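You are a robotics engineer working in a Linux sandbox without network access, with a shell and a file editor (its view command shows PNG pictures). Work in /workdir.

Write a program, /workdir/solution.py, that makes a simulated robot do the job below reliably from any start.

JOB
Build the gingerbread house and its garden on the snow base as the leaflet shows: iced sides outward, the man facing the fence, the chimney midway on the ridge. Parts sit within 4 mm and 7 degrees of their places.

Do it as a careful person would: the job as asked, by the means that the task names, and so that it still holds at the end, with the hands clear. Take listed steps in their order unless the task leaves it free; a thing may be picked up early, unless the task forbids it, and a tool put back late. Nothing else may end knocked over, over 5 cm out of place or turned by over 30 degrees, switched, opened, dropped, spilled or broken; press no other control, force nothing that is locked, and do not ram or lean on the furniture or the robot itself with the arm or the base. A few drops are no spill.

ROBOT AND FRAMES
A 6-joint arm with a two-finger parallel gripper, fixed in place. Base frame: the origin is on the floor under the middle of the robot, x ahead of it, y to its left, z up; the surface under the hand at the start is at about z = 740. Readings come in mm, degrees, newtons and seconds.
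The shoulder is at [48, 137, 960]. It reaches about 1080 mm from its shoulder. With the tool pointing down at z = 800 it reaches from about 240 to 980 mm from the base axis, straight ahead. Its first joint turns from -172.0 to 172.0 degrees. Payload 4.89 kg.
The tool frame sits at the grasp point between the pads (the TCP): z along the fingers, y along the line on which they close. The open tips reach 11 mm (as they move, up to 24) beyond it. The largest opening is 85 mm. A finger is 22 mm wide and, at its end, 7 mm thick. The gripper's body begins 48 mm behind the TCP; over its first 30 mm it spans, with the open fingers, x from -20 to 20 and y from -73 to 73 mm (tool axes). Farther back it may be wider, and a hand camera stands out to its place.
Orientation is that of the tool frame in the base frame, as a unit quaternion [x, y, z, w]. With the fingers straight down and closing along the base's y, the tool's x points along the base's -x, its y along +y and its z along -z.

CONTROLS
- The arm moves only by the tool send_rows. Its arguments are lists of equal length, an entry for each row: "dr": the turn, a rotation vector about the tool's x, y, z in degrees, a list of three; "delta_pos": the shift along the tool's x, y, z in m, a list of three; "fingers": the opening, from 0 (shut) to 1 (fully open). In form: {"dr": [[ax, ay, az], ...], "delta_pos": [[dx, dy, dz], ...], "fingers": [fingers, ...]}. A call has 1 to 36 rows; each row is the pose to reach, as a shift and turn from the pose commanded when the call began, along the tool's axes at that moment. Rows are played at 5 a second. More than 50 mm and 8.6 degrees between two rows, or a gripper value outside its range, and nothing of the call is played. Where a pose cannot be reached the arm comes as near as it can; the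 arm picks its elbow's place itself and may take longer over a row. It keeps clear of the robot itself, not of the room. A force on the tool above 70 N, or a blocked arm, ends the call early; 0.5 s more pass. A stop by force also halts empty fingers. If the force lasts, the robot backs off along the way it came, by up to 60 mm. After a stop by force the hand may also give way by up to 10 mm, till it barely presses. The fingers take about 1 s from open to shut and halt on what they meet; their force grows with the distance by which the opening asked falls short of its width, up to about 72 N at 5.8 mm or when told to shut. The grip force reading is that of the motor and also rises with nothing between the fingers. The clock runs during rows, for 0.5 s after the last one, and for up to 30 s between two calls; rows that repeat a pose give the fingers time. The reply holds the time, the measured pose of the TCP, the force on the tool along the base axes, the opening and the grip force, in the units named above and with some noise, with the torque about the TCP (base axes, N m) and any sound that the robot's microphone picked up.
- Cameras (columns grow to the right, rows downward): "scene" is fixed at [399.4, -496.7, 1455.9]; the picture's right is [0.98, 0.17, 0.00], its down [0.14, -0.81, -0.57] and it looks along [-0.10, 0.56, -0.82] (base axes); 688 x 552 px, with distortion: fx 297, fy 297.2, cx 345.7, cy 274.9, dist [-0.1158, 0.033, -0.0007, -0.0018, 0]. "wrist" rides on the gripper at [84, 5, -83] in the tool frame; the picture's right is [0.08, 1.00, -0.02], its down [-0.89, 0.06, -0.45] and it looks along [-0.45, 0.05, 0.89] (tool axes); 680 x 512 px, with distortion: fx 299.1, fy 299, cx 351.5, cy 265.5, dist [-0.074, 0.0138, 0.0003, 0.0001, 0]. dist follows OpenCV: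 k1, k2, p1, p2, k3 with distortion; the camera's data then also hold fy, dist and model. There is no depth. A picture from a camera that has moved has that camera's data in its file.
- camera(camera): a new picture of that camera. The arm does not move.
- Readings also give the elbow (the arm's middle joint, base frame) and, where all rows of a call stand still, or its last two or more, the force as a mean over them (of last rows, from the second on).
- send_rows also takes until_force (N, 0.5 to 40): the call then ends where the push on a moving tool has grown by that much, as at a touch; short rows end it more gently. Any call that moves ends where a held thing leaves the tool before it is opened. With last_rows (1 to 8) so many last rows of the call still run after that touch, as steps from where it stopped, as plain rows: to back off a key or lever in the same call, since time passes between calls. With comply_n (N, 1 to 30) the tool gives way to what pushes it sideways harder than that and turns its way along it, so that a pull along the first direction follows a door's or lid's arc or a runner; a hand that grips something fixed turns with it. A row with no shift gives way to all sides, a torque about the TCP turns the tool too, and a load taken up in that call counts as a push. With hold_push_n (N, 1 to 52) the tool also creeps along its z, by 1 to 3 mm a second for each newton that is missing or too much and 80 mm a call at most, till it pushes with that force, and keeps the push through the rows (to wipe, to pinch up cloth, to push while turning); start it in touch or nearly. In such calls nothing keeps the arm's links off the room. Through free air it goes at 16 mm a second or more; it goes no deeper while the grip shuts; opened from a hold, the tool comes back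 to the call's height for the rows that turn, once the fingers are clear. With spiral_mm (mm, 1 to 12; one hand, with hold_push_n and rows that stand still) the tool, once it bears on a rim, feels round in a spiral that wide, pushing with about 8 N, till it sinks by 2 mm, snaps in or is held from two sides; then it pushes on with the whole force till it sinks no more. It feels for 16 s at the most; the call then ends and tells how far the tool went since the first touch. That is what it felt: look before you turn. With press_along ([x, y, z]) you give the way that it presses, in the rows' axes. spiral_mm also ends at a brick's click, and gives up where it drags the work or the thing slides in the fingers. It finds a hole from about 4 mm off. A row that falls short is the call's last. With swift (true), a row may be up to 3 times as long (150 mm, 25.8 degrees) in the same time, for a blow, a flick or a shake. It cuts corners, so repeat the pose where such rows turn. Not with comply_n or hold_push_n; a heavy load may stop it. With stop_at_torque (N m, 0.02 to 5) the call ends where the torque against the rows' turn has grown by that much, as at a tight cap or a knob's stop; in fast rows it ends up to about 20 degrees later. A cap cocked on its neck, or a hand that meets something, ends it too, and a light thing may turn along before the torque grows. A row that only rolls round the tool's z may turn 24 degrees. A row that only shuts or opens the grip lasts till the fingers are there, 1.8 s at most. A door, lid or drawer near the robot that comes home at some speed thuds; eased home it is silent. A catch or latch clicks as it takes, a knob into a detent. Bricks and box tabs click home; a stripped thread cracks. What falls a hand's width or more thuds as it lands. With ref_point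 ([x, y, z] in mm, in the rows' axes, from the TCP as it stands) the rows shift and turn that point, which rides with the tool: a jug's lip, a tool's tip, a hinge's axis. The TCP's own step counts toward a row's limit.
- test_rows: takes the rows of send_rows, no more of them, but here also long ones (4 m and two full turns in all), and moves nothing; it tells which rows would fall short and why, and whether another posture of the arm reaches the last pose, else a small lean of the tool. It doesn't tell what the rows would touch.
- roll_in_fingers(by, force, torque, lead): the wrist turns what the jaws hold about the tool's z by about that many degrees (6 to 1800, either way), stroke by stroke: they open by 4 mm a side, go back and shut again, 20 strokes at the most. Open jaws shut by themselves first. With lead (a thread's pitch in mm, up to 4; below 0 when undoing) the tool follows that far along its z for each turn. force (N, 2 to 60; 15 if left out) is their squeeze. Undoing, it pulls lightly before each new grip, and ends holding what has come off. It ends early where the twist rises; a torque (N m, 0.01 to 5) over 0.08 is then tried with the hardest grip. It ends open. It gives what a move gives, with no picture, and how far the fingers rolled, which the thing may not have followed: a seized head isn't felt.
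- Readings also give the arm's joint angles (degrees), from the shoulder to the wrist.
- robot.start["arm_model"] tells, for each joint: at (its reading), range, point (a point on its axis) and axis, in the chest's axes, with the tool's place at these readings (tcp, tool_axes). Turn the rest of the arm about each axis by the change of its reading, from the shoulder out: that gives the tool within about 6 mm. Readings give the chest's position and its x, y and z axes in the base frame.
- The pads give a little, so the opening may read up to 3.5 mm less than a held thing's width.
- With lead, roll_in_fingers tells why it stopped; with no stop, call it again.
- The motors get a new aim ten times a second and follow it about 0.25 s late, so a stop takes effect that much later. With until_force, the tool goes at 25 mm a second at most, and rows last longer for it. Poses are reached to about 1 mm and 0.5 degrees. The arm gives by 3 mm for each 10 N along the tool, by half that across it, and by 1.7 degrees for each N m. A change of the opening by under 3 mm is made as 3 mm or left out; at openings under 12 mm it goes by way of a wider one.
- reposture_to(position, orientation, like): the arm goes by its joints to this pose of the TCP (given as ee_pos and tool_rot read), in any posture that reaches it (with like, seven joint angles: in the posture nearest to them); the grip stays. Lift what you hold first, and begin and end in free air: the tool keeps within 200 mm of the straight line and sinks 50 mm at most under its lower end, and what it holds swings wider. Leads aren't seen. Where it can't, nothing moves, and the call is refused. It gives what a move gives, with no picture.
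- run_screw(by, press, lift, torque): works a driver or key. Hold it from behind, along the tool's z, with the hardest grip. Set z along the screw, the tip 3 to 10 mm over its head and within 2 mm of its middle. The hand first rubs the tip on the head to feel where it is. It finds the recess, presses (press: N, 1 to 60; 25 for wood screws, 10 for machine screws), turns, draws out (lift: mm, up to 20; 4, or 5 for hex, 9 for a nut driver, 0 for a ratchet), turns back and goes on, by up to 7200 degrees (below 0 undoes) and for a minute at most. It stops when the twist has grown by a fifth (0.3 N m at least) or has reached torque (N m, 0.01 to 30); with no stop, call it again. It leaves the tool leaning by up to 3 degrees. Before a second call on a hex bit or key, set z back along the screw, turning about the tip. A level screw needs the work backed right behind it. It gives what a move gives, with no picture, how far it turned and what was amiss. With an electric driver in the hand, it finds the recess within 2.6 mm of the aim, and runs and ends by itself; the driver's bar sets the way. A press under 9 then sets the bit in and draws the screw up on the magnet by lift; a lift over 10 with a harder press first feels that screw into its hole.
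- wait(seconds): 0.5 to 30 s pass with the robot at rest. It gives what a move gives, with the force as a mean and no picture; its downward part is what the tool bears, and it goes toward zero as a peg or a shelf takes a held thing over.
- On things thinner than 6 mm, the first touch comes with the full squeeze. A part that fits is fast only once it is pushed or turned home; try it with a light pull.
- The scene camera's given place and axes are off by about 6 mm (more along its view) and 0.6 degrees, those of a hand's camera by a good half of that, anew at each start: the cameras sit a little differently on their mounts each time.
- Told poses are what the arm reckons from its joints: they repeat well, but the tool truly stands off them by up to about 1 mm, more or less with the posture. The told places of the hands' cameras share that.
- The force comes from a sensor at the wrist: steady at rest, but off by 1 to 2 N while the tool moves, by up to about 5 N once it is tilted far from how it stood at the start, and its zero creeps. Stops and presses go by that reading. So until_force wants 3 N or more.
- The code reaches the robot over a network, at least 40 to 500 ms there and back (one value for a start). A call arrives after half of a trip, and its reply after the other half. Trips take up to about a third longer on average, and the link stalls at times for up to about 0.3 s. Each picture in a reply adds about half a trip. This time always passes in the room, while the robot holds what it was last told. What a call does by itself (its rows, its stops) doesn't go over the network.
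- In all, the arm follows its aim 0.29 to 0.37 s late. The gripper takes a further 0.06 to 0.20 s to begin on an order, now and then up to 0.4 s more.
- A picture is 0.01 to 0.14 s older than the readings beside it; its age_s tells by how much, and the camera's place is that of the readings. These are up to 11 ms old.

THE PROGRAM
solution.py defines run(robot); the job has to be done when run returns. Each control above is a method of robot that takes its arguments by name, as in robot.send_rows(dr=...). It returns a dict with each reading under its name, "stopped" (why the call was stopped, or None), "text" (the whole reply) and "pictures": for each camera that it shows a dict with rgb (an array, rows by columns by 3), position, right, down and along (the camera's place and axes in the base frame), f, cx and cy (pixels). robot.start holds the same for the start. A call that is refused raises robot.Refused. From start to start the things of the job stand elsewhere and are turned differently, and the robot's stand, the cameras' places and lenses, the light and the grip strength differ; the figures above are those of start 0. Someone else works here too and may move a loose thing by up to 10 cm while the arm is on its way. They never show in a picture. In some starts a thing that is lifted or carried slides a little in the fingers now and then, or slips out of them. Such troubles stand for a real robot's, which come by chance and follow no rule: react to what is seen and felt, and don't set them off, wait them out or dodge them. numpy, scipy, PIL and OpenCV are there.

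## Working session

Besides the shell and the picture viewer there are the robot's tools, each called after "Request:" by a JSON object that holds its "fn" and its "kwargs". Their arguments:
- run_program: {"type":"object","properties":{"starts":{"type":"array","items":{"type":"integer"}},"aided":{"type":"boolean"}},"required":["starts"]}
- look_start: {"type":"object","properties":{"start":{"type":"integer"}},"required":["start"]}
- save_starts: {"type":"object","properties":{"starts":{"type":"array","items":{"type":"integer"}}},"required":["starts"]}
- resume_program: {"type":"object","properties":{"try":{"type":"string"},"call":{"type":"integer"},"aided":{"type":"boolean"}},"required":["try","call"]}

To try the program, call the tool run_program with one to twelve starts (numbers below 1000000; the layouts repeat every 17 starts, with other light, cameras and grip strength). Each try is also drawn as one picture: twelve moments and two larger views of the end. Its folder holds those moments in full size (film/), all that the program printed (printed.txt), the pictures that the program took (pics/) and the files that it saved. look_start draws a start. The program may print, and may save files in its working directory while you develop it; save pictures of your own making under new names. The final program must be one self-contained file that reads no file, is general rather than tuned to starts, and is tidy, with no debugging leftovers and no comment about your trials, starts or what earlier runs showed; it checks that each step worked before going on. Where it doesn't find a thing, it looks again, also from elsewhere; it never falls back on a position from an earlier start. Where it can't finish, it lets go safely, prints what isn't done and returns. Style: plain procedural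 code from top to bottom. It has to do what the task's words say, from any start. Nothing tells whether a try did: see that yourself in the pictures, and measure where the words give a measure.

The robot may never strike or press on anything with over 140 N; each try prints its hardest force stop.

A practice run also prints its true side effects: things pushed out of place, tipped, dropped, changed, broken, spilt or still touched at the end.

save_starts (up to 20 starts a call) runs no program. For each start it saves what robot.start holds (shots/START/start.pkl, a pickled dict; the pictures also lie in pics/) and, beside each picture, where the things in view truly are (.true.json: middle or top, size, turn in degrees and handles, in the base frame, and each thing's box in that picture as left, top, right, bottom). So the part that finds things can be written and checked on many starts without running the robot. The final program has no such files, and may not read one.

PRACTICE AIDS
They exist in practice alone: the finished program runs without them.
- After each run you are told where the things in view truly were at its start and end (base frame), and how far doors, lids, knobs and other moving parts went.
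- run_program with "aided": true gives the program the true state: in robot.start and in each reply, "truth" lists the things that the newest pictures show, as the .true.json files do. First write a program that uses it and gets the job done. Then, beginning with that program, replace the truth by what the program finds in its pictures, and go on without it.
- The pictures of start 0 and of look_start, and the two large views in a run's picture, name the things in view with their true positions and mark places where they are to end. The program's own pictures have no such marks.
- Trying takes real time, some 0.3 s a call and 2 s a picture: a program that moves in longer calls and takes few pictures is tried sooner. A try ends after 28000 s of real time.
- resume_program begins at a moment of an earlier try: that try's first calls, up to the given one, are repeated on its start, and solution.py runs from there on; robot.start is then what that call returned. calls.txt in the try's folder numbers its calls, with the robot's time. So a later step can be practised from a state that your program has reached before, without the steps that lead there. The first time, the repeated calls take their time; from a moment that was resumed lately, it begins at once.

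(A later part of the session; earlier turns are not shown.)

```bash
cd /workdir && wc -l dev/p[0-9]*.py dev/hooks.py && cat dev/build.sh && ls
```

```text
   180 dev/p1_motion.py
   246 dev/p2_shapes.py
   221 dev/p3_vision.py
    80 dev/p4_finding.py
   285 dev/p5_things.py
   263 dev/p6_travel.py
   121 dev/p7_icing.py
   251 dev/p8_plan.py
   755 dev/p9_job.py
    50 dev/hooks.py
  2452 total
#!/bin/bash
# dev build keeps '# DEV' lines and appends dev/hooks.py; "final" strips them
cd /workdir && cat dev/p[0-9]*.py dev/hooks.py > dev/prog.py
if [ "$1" = final ]; then cat dev/p[0-9]*.py | grep -v '# DEV$' > solution.py; else cat dev/prog.py "$@" > solution.py; fi
__pycache__
dev
pics
runs
shots
solution.py
start0
tmp
```

```bash
cd /workdir && cat dev/p9_job.py
```

```text
# ---------------------------------------------------------------- finding things again

CLEARLY_SEEN, BARELY_SEEN = 0.25, 0.16


def carry(things, move):
    for thing in things:
        thing.pose = move @ thing.pose


def check_place(group, pictures, radius, yaws=(0,), spread=ON_TABLE, least=CLEARLY_SEEN, pivot=None):
    """Fit things anew near where they are thought to be. True if they are seen there."""
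    score, move = best_fit(group, pictures, radius, yaws, spread, pivot)
    note("check", group[0].kind, score, six(inv(group[0].pose) @ move @ group[0].pose))  # DEV
    if score > least:
        carry([W.base, *W.built.values()] if group[0] is W.base else group, move)
    return score > least


def with_contents(holder):
    """The base alone, or a rack followed by all that stands in it."""
    slots = [slot.pose for slot in group_at(holder.kind, holder.pose)[1:]]
    return [holder] + [thing for thing in surroundings() if thing.pose[2, 2] > 0.99
                       and any(norm(thing.pose[:3, 3] - slot[:3, 3]) < 6 for slot in slots)]


def rack_of(part):
    return next((rack for rack in holders() if any(thing is part for thing in with_contents(rack))), None)


def relocate(holder):
    """Find a rack or the base again, with what stands in it. True if it has been moved."""
    before, pictures = holder.pose, look_at(middle_of(holder), 350, 3)
    if not (check_place(with_contents(holder), pictures, 4, least=0.35)
            or check_place(with_contents(holder), pictures, 120, range(-40, 41, 4), least=BARELY_SEEN)):
        raise Trouble(f"the {holder.kind} is gone")
    return gap(before, holder.pose)[0] > 4


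def settle(part):
    """Where a fit nearly has a part resting on the table or on a holder, make it rest there exactly."""
    middle = middle_of(part)
    for rest in resting_poses(part.kind):
        spin = part.pose @ inv(rest)
        pose = turn(z=atand(spin[1, 0], spin[0, 0])) @ rest
        pose = shift(*(middle - apply(pose, part.middle))[:2], floor_height(middle[:2])) @ pose
        if gap(pose, part.pose)[1] < 3 and norm(apply(pose, part.middle) - middle) < 2.5:
            part.pose = pose


def refit(part, pictures):
    """Fit a part anew near its pose, resting level if that fits about as well. True if it is seen."""
    if part.pose[2, 2] > 0.9995:
        narrow = rack_of(part) or part.kind in FLAT
        return check_place([part], pictures, *((4, [0], ON_TABLE, BARELY_SEEN) if narrow else (12,)))
    score, move = best_fit([part], pictures, 12, spread=ANYHOW)
    fits = [(0.9 * score, move @ part.pose)]
    spot = apply(fits[0][1], np.multiply(SPOTS[part.kind][2], W.scale))
    W.things = without(W.things, [part])
    for rest in likely_poses(part.kind) if is_round(part.kind) else ():
        score, group = fit_at(part.kind, rest, spot[:2], pictures)
        fits.append((score, group[0].pose))
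    W.things.append(part)
    score, pose = max(fits, key=lambda fit: fit[0])
    note("check", part.kind, score, six(inv(part.pose) @ pose), [fit[0] for fit in fits])  # DEV
    if score > 0.2:
        part.pose = pose
        settle(part)
    return score > 0.2


def give_up_on(part):
    """Note that a part is no longer where it was thought to be."""
    W.things = without(W.things, [part])
    W.astray.append(part)


def strange_faces(clouds, part):
    """Frames on flat patches of depth points that have a part's colour and lie on nothing known."""
    def frame_on(patch):
        frame = shift(*patch[:, :3].mean(axis=0))
        across, _, normal = np.linalg.svd(patch[:, :3] - frame[:3, 3], full_matrices=False)[2]
        normal = normal * np.sign(normal @ (patch[:, 3:].mean(axis=0) - frame[:3, 3]))
        frame[:3, :3] = np.c_[across, np.cross(normal, across), normal]
        return frame

    def on_face(frame, thickness):
        local = apply(inv(frame), rows[:, :3])
        return (abs(local[:, 2]) < thickness) & (norm(local) < part.radius)

    rows = []
    for picture, points, colours in clouds:
        points = apply(camera_of(picture), points[likeness(colours, part.shape[0].colour) > 0.2])
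        near = (abs(points[:, 2] - W.table - 94) < 90) & (norm((points - middle_of(part))[:, :2]) < 250)
        points = points[near & (W.clutter[cells_of(points)] == 0)]
        for thing in W.things:
            points = points[distance_to(thing, points) > 3.5]
        rows.append(np.c_[points, np.tile(camera_of(picture)[:3, 3], (len(points), 1))])
    rows = W.dice.permutation(np.concatenate(rows))[:8000]
    for _ in range(4):
        patches = [rows[norm(rows[:, :3] - seed) < 20] for seed in rows[:200, :3]]
        frames = [frame_on(patch) for patch in patches if len(patch) > 30]
        frame = max(frames, key=lambda frame: on_face(frame, 1.5).sum(), default=None)
        if frame is None or on_face(frame, 1.5).sum() < 20:
            return
        for _ in range(3):
            frame = frame_on(rows[on_face(frame, 2.5)])
        rows = rows[~on_face(frame, 4)]
        yield frame


def fit_on(face, kind, pictures):
    """The best fit of a biscuit whose upper face lies in a frame's xy plane: its score and its group."""
    slab = W.shapes[kind][0]
    part = new_thing(kind, face @ shift(*-slab.bounds.mean(axis=0)[:2], -slab.bounds[1, 2]) @ slab.unframe)
    facing = sorted(pictures, key=lambda picture: -unit(camera_of(picture)[:3, 3] - face[:3, 3]) @ face[:3, 2])
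    score, move = best_fit([part], facing, 0.6 * part.radius, range(0, 360, 5), ANYHOW, face)
    return score, moved([part], move)


def has_room(part):
    """Whether a part could be at its pose without cutting into the table or into known things."""
    core = apply(part.pose, 0.6 * edge_points(part.shape) + 0.4 * part.middle)
    return core[:, 2].min() > W.table - 1 and all((distance_to(thing, core) < 0).mean() < 0.15 for thing in W.things)


def places_astray(part, clouds):
    """Fits of a part that has fallen or been moved, the best first."""
    pictures = [cloud[0] for cloud in clouds]
    for holder in holders():
        check_place(with_contents(holder), pictures, 12, least=0.35)
    fits = candidates(part.kind, pictures)
    for pose, spread in ((W.origin, ON_TABLE), (part.pose, ANYHOW)):
        score, move = best_fit([new_thing(part.kind, pose)], pictures, 4, spread=spread)
        fits.append((1.1 * score, [new_thing(part.kind, move @ pose)]))
    if part.kind in (*FLAT, "roof"):
        fits += [fit_on(face, part.kind, pictures) for face in strange_faces(clouds, part)]
    for face in strange_faces(clouds, part) if part.kind == "chimney" else ():
        fits.append(max((fit_at(part.kind, rest, face[:2, 3], pictures, ("brown", 20, (0, 0, 20)))
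                         for rest in likely_poses(part.kind)), key=lambda fit: fit[0]))
    note("fits", [fit[0] * (1 if has_room(fit[1][0]) else -1) for fit in fits])  # DEV
    return sorted((fit for fit in fits if has_room(fit[1][0])), key=lambda fit: -fit[0])


def plane_of(part):
    """A frame at a part's middle whose xy plane is that of its main slab."""
    return part.pose @ shift(*part.middle) @ part.shape[0].frame


def close_look(part):
    """Pictures of a part from near by, of a flat one also from before and behind."""
    if part.kind in FLAT:
        return view_faces(part.pose, middle_of(part), 220, -0.5) + look_at(middle_of(part))
    return look_at(middle_of(part), 200 + part.radius, 4)


def seek(part):
    """Look for a part that has gone astray, first round its last place and then all over the table."""
    spot = np.r_[middle_of(part)[:2], W.table + 20]
    leans = ((0, 0, 0), (-15, -20, 60), (25, -15, 150), (25, 20, -100), (-20, 10, -20))
    clouds = clouds_from([view_of(spot, 320, *lean) for lean in leans], 55)
    radius, yaws = (0.4 * part.radius, range(0, 360, 5)) if part.kind in FLAT else (4, [0])
    note("SEEK", part.kind, six(part.pose), six(W.origin))  # DEV
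    best, most = None, CLEARLY_SEEN
    for score, (found,) in places_astray(part, clouds)[:3]:
        if score > max(BARELY_SEEN, most - 0.2) and most < 0.52:
            W.things.append(found)
            score, move = best_fit([found], close_look(found), radius, yaws, ANYHOW, plane_of(found))
            note("closer", score, six(found.pose))  # DEV
            if score > most:
                best, most = moved([found], move), score
            W.things.pop()
    if best:
        W.things += best
        settle(*best)
        note("FOUND", part.kind, most, six(best[0].pose), truth_gap(best[0]))  # DEV
    elif not find_all([part.kind], [cloud[0] for cloud in clouds]):
        raise Trouble(f"the {part.kind} is lost")


# ---------------------------------------------------------------- taking a part

def backed_off(tool, part, opening):
    """The pose behind a grip at which the fingers are clear of the part."""
    for back in range(30, 111, 10):
        pose = tool @ shift(z=-back)
        if clearance(pose, opening, [part]) > 14:
            break
    return pose


def roomiest_opening(tool, width):
    """The opening that keeps the fingers farthest both from the part and from its neighbours."""
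    openings = np.minimum(width + np.array([SLACK, 12, 18]), OPEN)
    return max(openings, key=lambda opening: clearance(tool, opening, W.things) + opening / 100)


# For each kind of grip: the number of tries; by how much to close under the part's width at the first
# try, how much more at each further one and at most; the forces that will do at the tries 1, 3, 7 and 14.
SQUEEZES = {"faces": (36, 0.5, 0.1, 0.9, (3.5, 3.5, 3.2, 2.0)),
            "edges": (30, -0.6, 0.18, 4.6, (3.0, 3.0, 2.4, 2.4)),
            "roof": (20, 0.7, 0.2, 4.6, (2.8, 2.5, 2.2, 2.0)),
            "chimney": (20, -1.5, 0.3, 4.6, (2.8, 2.8, 2.4, 2.0)),
            "gumdrop": (15, 0.55, 0.15, 2.7, (0.9, 0.9, 0.5, 0.5)),
            "pop": (16, 0.8, 0.17, 3.3, (1.1, 0.75, 0.45, 0.45))}
NARROWEST = 5.32


def close_on(kind, width):
    """Close the fingers, by tries and only as hard as needed. True if they hold the part.

    The jaws miss the opening asked by up to a millimetre, and two too many crush a biscuit.
    """
    tries, first, more, most, forces = SQUEEZES.get(kind.split()[-1], SQUEEZES["faces" if width < 10 else "edges"])
    grasp, play = W.aim, W.opening - 12 if width < 10 else 1.5
    for count in range(tries):
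        short = min(first + count * more, most)
        W.opening = min(OPEN, max(12, width + 3, width - short + 3.5) + count * 0.618 % 1 * play)
        follow([grasp @ shift(z=-1)] * 2)
        W.opening = max(width - short, NARROWEST - 0.02 * max(0, count - 20))
        follow([grasp] * 4)
        note("closing", short, W.width, W.squeeze)  # DEV
        if W.squeeze >= np.interp(count, (0, 2, 6, 13), forces):
            return width - 6 < W.width < width + 4
    return False


def reach_for(part, grasp, width):
    """Bring the open fingers round a part; beside a lying biscuit they feel for the ground. True if they got there."""
    if not (part.kind in FLAT and width > 10 and abs(part.pose[2, 1]) > 0.99):
        return glide(grasp, until_force=6)
    if not glide(shift(z=2) @ grasp, until_force=6):
        return False
    glide(shift(z=-4) @ grasp, 0.5, until_force=3)
    note("ground", (W.tool - grasp)[2, 3], W.force)  # DEV
    return glide(shift(z=1 + tip_reach(width) - tip_reach(W.width)) @ W.aim)


def pick(plan):
    """Look at a part from two sides, grip it as planned and lift it."""
    part, rack = plan.part, rack_of(plan.part)
    stance = min(twins(part.kind, part.pose), key=lambda twin: gap(twin, plan.start)[1])
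    opening = roomiest_opening(plan.start @ plan.grip, plan.width)
    ready = backed_off(plan.start @ plan.grip, part, opening)
    pictures = pictures_from([second_view(ready, part)], opening)
    set_fingers(opening)
    travel(ready)
    pictures.append(take_picture())
    if rack and not check_place(with_contents(rack), pictures, 12):
        if relocate(rack):
            raise Trouble(f"the {rack.kind} has been moved")
        set_fingers(opening)
        travel(ready)
    if not refit(part, pictures):
        give_up_on(part)
        raise Trouble(f"the {part.kind} is not where it was")
    note("before", truth_gap(part))  # DEV
    grasps = [twin @ inv(stance) @ plan.start @ plan.grip for twin in twins(part.kind, part.pose)]
    grasp = min(grasps, key=lambda pose: gap(pose, ready)[1])
    if max(gap(grasp, plan.start @ plan.grip)) > 8:
        raise Trouble(f"the {part.kind} lies otherwise than it seemed")
    ready, W.origin = backed_off(grasp, part, opening), part.pose
    if glide(ready @ shift(z=8)) and reach_for(part, grasp, plan.width) and close_on(part.kind, plan.width):
        W.held, W.grip, W.held_width = part, plan.grip @ inv(grasp) @ W.tool, plan.width
        note("gripped", plan.width, W.width, W.squeeze, six(inv(grasp) @ W.tool))  # DEV
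        way = way_out(part.kind, part.pose)
        if glide(shift(*18 * way) @ grasp, until_force=15) and glide(shift(*32 * way) @ grasp):
            return
        raise Trouble(f"the {part.kind} did not come up")
    note("blocked", W.force, W.width, six(inv(grasp) @ W.tool))  # DEV
    set_fingers(opening)
    glide(ready)
    raise Trouble(f"the fingers did not get hold of the {part.kind}")


def still_held():
    """Whether the fingers feel the part. A light hold takes several readings; a sweet may be seen instead."""
    if W.squeeze > 0.4 or np.mean([W.robot.wait(seconds=0.5)["finger_force"] for _ in range(6)]) > 0.17:
        return True
    ball = new_thing(W.held.kind, W.tool @ inv(W.grip), W.held.shape[:1])
    spread = (1.5, 0.5, 1.5, 0.1, 0.1, 0.1)
    return is_round(ball.kind) and refine([ball], [take_picture()], spread, (), W.tool, 8)[1] > 0.55


def check_grip(picture):
    """Correct the grip by the look of the held part; a biscuit that is seen edge on tells too little."""
    if not still_held():
        raise Trouble(f"the {W.held.kind} slipped out")
    note("in hand", W.width, W.squeeze, truth_gap(W.held))  # DEV
    if W.held_width > 10:
        part = new_thing(W.held.kind, W.tool @ np.diag([1, min(1, W.width / W.held_width), 1, 1]) @ inv(W.grip))
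        downward = W.tool[:3, :3] @ (-W.tool[2, :3] * (1, 0, 1))
        pads, sway = W.tool @ shift(z=tip_reach(W.width) - 7), 0.3 if part.kind in ("roof", "chimney") else 3
        turns = [nudged(pads, (0, 0, 0, 0, angle, 0)) for angle in (range(-45, 46, 3) if part.kind in FLAT else [0])]
        slide = search([part], [picture], turns, np.arange(0, 16)[:, None] * downward, surroundings())[0][1]
        fits = []
        for start, trust in ((np.eye(4), 1.0), (slide, 0.9)):
            move, share = refine(moved([part], start), [picture], (0.7, 0.3, 0.7, sway, 1.5, sway),
                                 surroundings(), start @ pads, 8)
            fits.append((trust * share, move @ start))
        share, move = max(fits, key=lambda fit: fit[0])
        if share > CLEARLY_SEEN:
            carry([W.held], move)
            W.grip = inv(W.held.pose) @ W.tool
< truncated lines 307-413 >
...cale:
            return True
        glide(over(spot, depth + HOVER))
    return False


def set_on(place, _):
    return touch_down(place, 4) < 8


def ease_past(place, depth, limit):
    """Lower a part past the rim by millimetres, as long as it bears less than the limit. True if it passed."""
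    free = None
    for height in np.arange(depth + 4, depth - 4.5, -1):
        glide(over(place, height))
        force = steady_force()
        free = force if free is None else free
        note("ease", height, force - free)  # DEV
        if (force - free) @ place[:3, 2] > limit:
            glide(over(place, depth + 4))
            note("PROBE missed")  # DEV
            return False
    return True


def ease_in(place, depth):
    """Set in a sweet or a roof, which a stop by force would push askew. True if it went in.

    Spots round the place are tried in turn, first across the closing line, as the grip is least sure that way.
    """
    across = turn(z=atand(W.grip[1, 1], W.grip[0, 1]) - 90)
    limit = np.clip(1.5 * W.squeeze, 0.9, 1.5) if is_round(W.held.kind) else 2.5
    if not glide(over(place, depth + 4), 2, until_force=3.5):
        return False
    for probe in PROBES:
        spot = place @ shift(*apply(across, (*probe, 0)))
        if ease_past(spot, depth, limit):
            return touch_down(spot, 3.5) < 5 + 3 * is_round(W.held.kind)
    return False


def let_go():
    """Open the fingers and draw them back from the held part."""
    part, W.held = W.held, None
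    part.pose = W.tool @ inv(W.grip)
    set_fingers(roomiest_opening(W.aim, W.held_width))
    glide(backed_off(W.aim, part, W.opening))


def set_in(holder, place):
    """Carry the held part to a place on the base or in a rack, set it in and let go of it."""
    kind, on_holder = W.held.kind, inv(holder.pose) @ place
    depth = engagement(kind, holder)
    lower = {"chimney": set_on, "upper tree": slide_on}.get(kind, slot_in if kind in FLAT else ease_in)
    for _ in range(3):
        asides = [over(holder.pose @ on_holder @ shift(x, y), depth + HOVER + 6)
                  for x, y in ((0, 0), (4, 0), (-4, 0), (0, 4), (0, -4))]
        travel(max(asides, key=lambda pose: min(4, room_at(pose))))
        hover, picture = W.aim, take_picture()
        check_grip(picture)
        if not check_place(with_contents(holder), [picture], 4, spread=(2, 2, 0.2, 0, 0, 0.5)):
            if relocate(holder):
                continue
            travel(hover)
        place = holder.pose @ on_holder
        glide(over(place, depth + HOVER))
        if lower(place, depth):
            return let_go()
        glide(over(place, depth + HOVER))
    raise Trouble(f"the {kind} did not go into its place")


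def set_down(holder, pose):
    """Leave the held part in a rack or, with no holder, on the table."""
    if holder:
        return set_in(holder, pose)
    part = W.held
    travel(over(pose, HOVER))
    check_grip(take_picture())
    glide(over(pose, HOVER))
    touch_down(pose, 3.5)
    W.grip = inv(pose) @ W.tool
    let_go()
    if part.kind in FLAT and 0.3 < abs(pose[2, 1]) < 0.9:
        give_up_on(part)


def fit_in_place(part, on_base, pictures):
    """Fit a part in its place, and also raised or askew. Returns the best fit's score and whether that is home."""
    place = min(twins(part.kind, W.base.pose @ on_base), key=lambda twin: gap(twin, part.pose)[1])
    believed, part.pose = part.pose, place
    plane = plane_of(part)
    score, move = best_fit([part], pictures, 2, spread=(1.5, 1.5, 1.5, 4, 4, 4))
    fits = [(1.2 * score, move), best_fit([part], pictures, 16, range(-30, 31, 5), ANYHOW, plane)]
    if part.kind in FLAT:
        fits.append(best_fit([part], pictures, 16, range(-15, 16, 5), ANYHOW, plane @ turn(y=90)))
    score, move = max(fits, key=lambda fit: fit[0])
    distance, angle = gap(move @ plane, plane)
    note("placed", part.kind, score, distance, angle, truth_gap(part), np.round([fit[0] for fit in fits], 2).tolist())  # DEV
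    home = distance < {"pop": 8, "chimney": 3.5}.get(part.kind, 4.2) and (angle < 5.5 or is_round(part.kind))
    part.pose = believed if score < CLEARLY_SEEN else place if home else move @ place
    return score, home


def set_upright(pop, pictures):
    """Nudge a pop that leans in its hole back onto its flat foot, with the fingers loosely round its ball."""
    for _ in range(3):
        ball = new_thing(pop.kind, pop.pose, pop.shape[:1])
        score, move = best_fit([ball], pictures, 8, spread=(3, 3, 1, 0, 0, 0), besides=[pop])
        lean = move[:2, 3]
        note("lean", score, lean, truth_gap(pop))  # DEV
        if score < CLEARLY_SEEN or norm(lean) < 3.3:
            return
        upright = shift(*pop.pose[:3, 3]) @ turn(z=atand(lean[1], lean[0]) - 90) @ shift(y=-1)
        choices = [(abs(off) / 5, upright @ turn(z=off + half)) for off, half in product((0, -18, 18), (0, 180))]
        cages = []
        for firmness, grip, width in grips_for(pop.kind, W.scale)[:150]:
            stance, cost = best_stance(pop.kind, choices, grip, width + 12, without(W.things, [pop]))
            cages += [] if stance is None else [(firmness + cost, stance @ grip)]
        if not cages:
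            return
        cage = min(cages, key=lambda cage: cage[0])[1]
        note("UPRIGHT", arm_coords(cage)[3:])  # DEV
        travel(cage @ shift(z=-45))
        set_fingers(width + 20)
        if glide(cage, until_force=4):
            for play in (14, 11, 8, 5, 1.5, 20):
                set_fingers(width + play)
        glide(cage @ shift(z=-45))
        pictures = [take_picture()] + pictures_from([second_view(W.aim, pop)], W.opening)


def inspect(steps, pictures):
    """Check the parts of these steps in their places, with a closer look in doubt. A step amiss counts as undone."""
    check_place([W.base], pictures, 4, spread=(2, 2, 0.2, 0, 0, 0.5))
    for step in steps:
        part, on_base = W.built[step], W.steps[step][1]
        score, home = fit_in_place(part, on_base, pictures)
        if score < 0.36 or not home:
            closer = close_look(part)
            check_place([W.base], closer, 12)
            score, home = fit_in_place(part, on_base, closer)
        if score < CLEARLY_SEEN or not home:
            note("TROUBLE not seen home")  # DEV
            del W.built[step]
            if score < 0.45 or is_round(part.kind):
                give_up_on(part)
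        elif part.kind == "pop":
            set_upright(part, pictures)


# ---------------------------------------------------------------- the job

def leads_on(part, pose, goal):
    """Whether a part that was left at a pose could be taken from there to its goal."""
    now, part.pose = part.pose, pose
    plan = plan_move([part], [goal])
    part.pose = now
    return plan is not None


def park(part, goal):
    """Move a part to where it can be gripped better, at best for its goal. False if it can't be gripped."""
    for choosy, (holder, places) in product((True, False), list(parking_places(part))):
        plan = None if holder and rack_of(part) else plan_move([part], places)
        while plan and choosy and not leads_on(part, plan.end, goal):
            places = sorted(places, key=lambda place: min(sum(gap(twin, plan.end)) for twin in twins(part.kind, place)))[1:]
            plan = places and plan_move([part], places)
        if plan:
            note("== PARK", part.kind, holder and holder.kind, plan.cost, plan.width, plan.end[2, :3], arm_coords(plan.start @ plan.grip)[3:], arm_coords(plan.end @ plan.grip)[3:])  # DEV
            pick(plan)
            set_down(holder, plan.end)
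            return True
    return False


def drag(part):
    """Slide a part that can't be gripped into the open, with the fingertips pressed on it. False if it is stuck."""
    plan = None if rack_of(part) else plan_drag(part)
    if plan:
        tool, move = plan
        note("DRAG", part.kind, arm_coords(tool)[3:], *move[:2, 3])  # DEV
        set_fingers(0)
        travel(tool @ shift(z=-50))
        glide(tool @ shift(z=8), 3, until_force=3.5)
        follow(line(W.aim, move @ W.aim, 6), hold_push_n=4, press_along=(-W.aim[2, :3]).tolist())
        glide(W.aim @ shift(z=-50))
        carry([part], move)
        give_up_on(part)
    return plan is not None


def clear_the_way():
    """Move aside a loose part that the steps before its own would box in. True if there is none."""
    for index, (kind, on_base) in enumerate(W.steps):
        earlier = [new_thing(other, W.base.pose @ place) for other, place in W.steps[:index]]
        for part in W.things:
            if part.kind == kind and distance_to(W.base, [middle_of(part)])[0] < 90 and not rack_of(part):
                things, choices = without(W.things, [part]) + earlier, stances(kind, [part.pose])
                if all(best_stance(kind, choices, grip, width, things, 10 - firmness)[0] is None
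                       for firmness, grip, width in grips_for(kind, W.scale)) and park(part, W.base.pose @ on_base):
                    return False
    return True


def spare_parts(kind):
    """The parts of a kind that are still to be built in, with their icing looked at if in doubt."""
    spares = [thing for thing in without(W.things, W.built.values()) if thing.kind == kind]
    for part in spares:
        if part.doubtful:
            pictures = view_faces(part.pose, middle_of(part), 200)
            check_place([part], pictures, 4, spread=ON_TABLE if rack_of(part) else ANYHOW)
            face_the_icing(part, pictures)
            if kind == "side wall":
                face_upward(part, pictures)
            settle(part)
    return spares


def do_step(step):
    """Bring a part to its place, or to where it can be gripped or seen better. True once it is in."""
    kind, on_base = W.steps[step]
    spares = spare_parts(kind)
    if not spares and not find_all([kind], []):
        raise Trouble(f"no {kind} is to be seen")
    wanted = new_thing(kind, W.base.pose @ on_base)
    spares = [part for part in spares if norm(middle_of(part) - middle_of(wanted)) < 2 * part.radius] or spares
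    for part in spares:
        if norm(middle_of(part) - middle_of(wanted)) < 3 and not part.doubtful and any(
                gap(twin, wanted.pose)[1] < 4 + 6 * is_round(kind) for twin in twins(kind, part.pose)):
            W.built[step] = part
            return True
    known = [part for part in spares if not part.doubtful or abs(part.pose[2, 1]) < 0.15]
    goal = wanted.pose @ shift(z=last_slide(kind))
    plan = known and plan_move(known, [goal])
    if not plan:
        if spares and not any(park(part, goal) for part in spares) and not any(map(drag, spares)):
            give_up_on(spares[0])
            raise Trouble(f"there is no way to grip the {kind}")
        return False
    note("==", kind, plan.cost, apply(plan.grip, [0, 0, 24.5]) / W.scale, arm_coords(plan.start @ plan.grip)[3:], arm_coords(plan.end @ plan.grip)[3:], plan.width)  # DEV
    as_held = inv(W.base.pose) @ plan.end @ shift(z=-last_slide(kind))
    pick(plan)
    set_in(W.base, W.base.pose @ as_held)
    W.built[step] = plan.part
    pictures = [take_picture()]
    if kind in FLAT:
        pictures += view_faces(plan.part.pose, middle_of(plan.part), 220, 0.3)
    else:
        pictures += pictures_from([second_view(W.aim, plan.part)], W.opening)
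    inspect([step], pictures)
    return step in W.built


def free_the_hand():
    """After a trouble, put down what is still held, or note that it has slipped out."""
    part = W.held
    if part and still_held():
        for holder, places in parking_places(part):
            pose, _ = best_stance(part.kind, stances(part.kind, places), W.grip, W.held_width, surroundings())
            if pose is not None:
                return set_down(holder, pose)
        raise Trouble(f"there is no place to leave the {part.kind}")
    if part:
        part.pose, W.held = W.tool @ inv(W.grip), None
        give_up_on(part)


def persist(work, *details):
    """Work at something till it is done, through troubles. False if it does not come off."""
    for _ in range(10):
        try:
            free_the_hand()
            while W.astray:
                seek(W.astray[0])
                del W.astray[0]
            if work(*details):
                return True
        except (Trouble, W.robot.Refused) as trouble:
            print(f"Trying again, as {trouble}.")
            note("TROUBLE", trouble)  # DEV
    return False


def survey():
    """Find the base, the racks and the loose parts, and see which way round the icing lies."""
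    find_all(["wall rack", "figure rack", "roof", "roof", "chimney", "pop", "pop",
              "red gumdrop", "yellow gumdrop", "purple gumdrop"], find_base())
    W.spots = [thing.pose[:2, 3] for thing in W.things if thing.kind != "leaflet"]
    W.origin, W.steps = W.base.pose, leaflet_steps()
    note("found", W.scale, six(W.base.pose), six(W.mount_error), len(W.spots))  # DEV
    for rack in without(holders(), [W.base]):
        study_rack(rack)
    return len(holders()) == 3


def final_look():
    """Check once more the parts that stand free; the others are held by these or by the roof."""
    steps = [step for step, part in W.built.items() if part.kind in ("chimney", "upper tree", "man", "fence")
             or is_round(part.kind)]
    inspect(steps, look_at(apply(W.base.pose, (0, 0, 40)), 300, 4))
    return True


def build():
    """Take the leaflet's steps in their order, and mend what the look at the end finds amiss."""
    for _ in range(3):
        for step in range(len(W.steps)):
            if step not in W.built and not persist(do_step, step):
                return
        if persist(final_look) and len(W.built) == len(W.steps):
            return


def withdraw():
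    """Let go of what is still held, on whatever lies below it, and lift the hand clear."""
    try:
        free_the_hand()
    except Trouble:
        if W.held:
            glide(shift(z=W.table - W.aim[2, 3]) @ W.aim, 4, until_force=4)
            let_go()
    pictures_from([(*arm_coords(W.aim)[:2], W.table + 330, 0, 0, 0)])


def run(robot):
    W.robot, W.opening, W.held, W.astray, W.built = robot, OPEN, None, [], {}
    W.table, W.scale, W.mount_error, W.white = 740.0, 1.0, np.eye(4), np.array([215.0, 208.0, 195.0])
    W.things, W.clouds, W.track, W.clutter, W.steps = [], [], [], np.zeros(GRID.shape[:2]), leaflet_steps()
    W.dice = np.random.default_rng(0)
    take_reading(robot.start)
    track_aim(W.tool)
    W.mount = inv(W.tool) @ take_picture().told
    if persist(survey):
        persist(clear_the_way)
        build()
    try:
        withdraw()
    except (Trouble, robot.Refused) as trouble:
        print(f"The hand is not clear, as {trouble}.")
    undone = [kind for step, (kind, _) in enumerate(W.steps) if step not in W.built]
    print("Not in place: " + ", ".join(undone) if undone else "The house and its garden are built.")
    note("end")  # DEV
```

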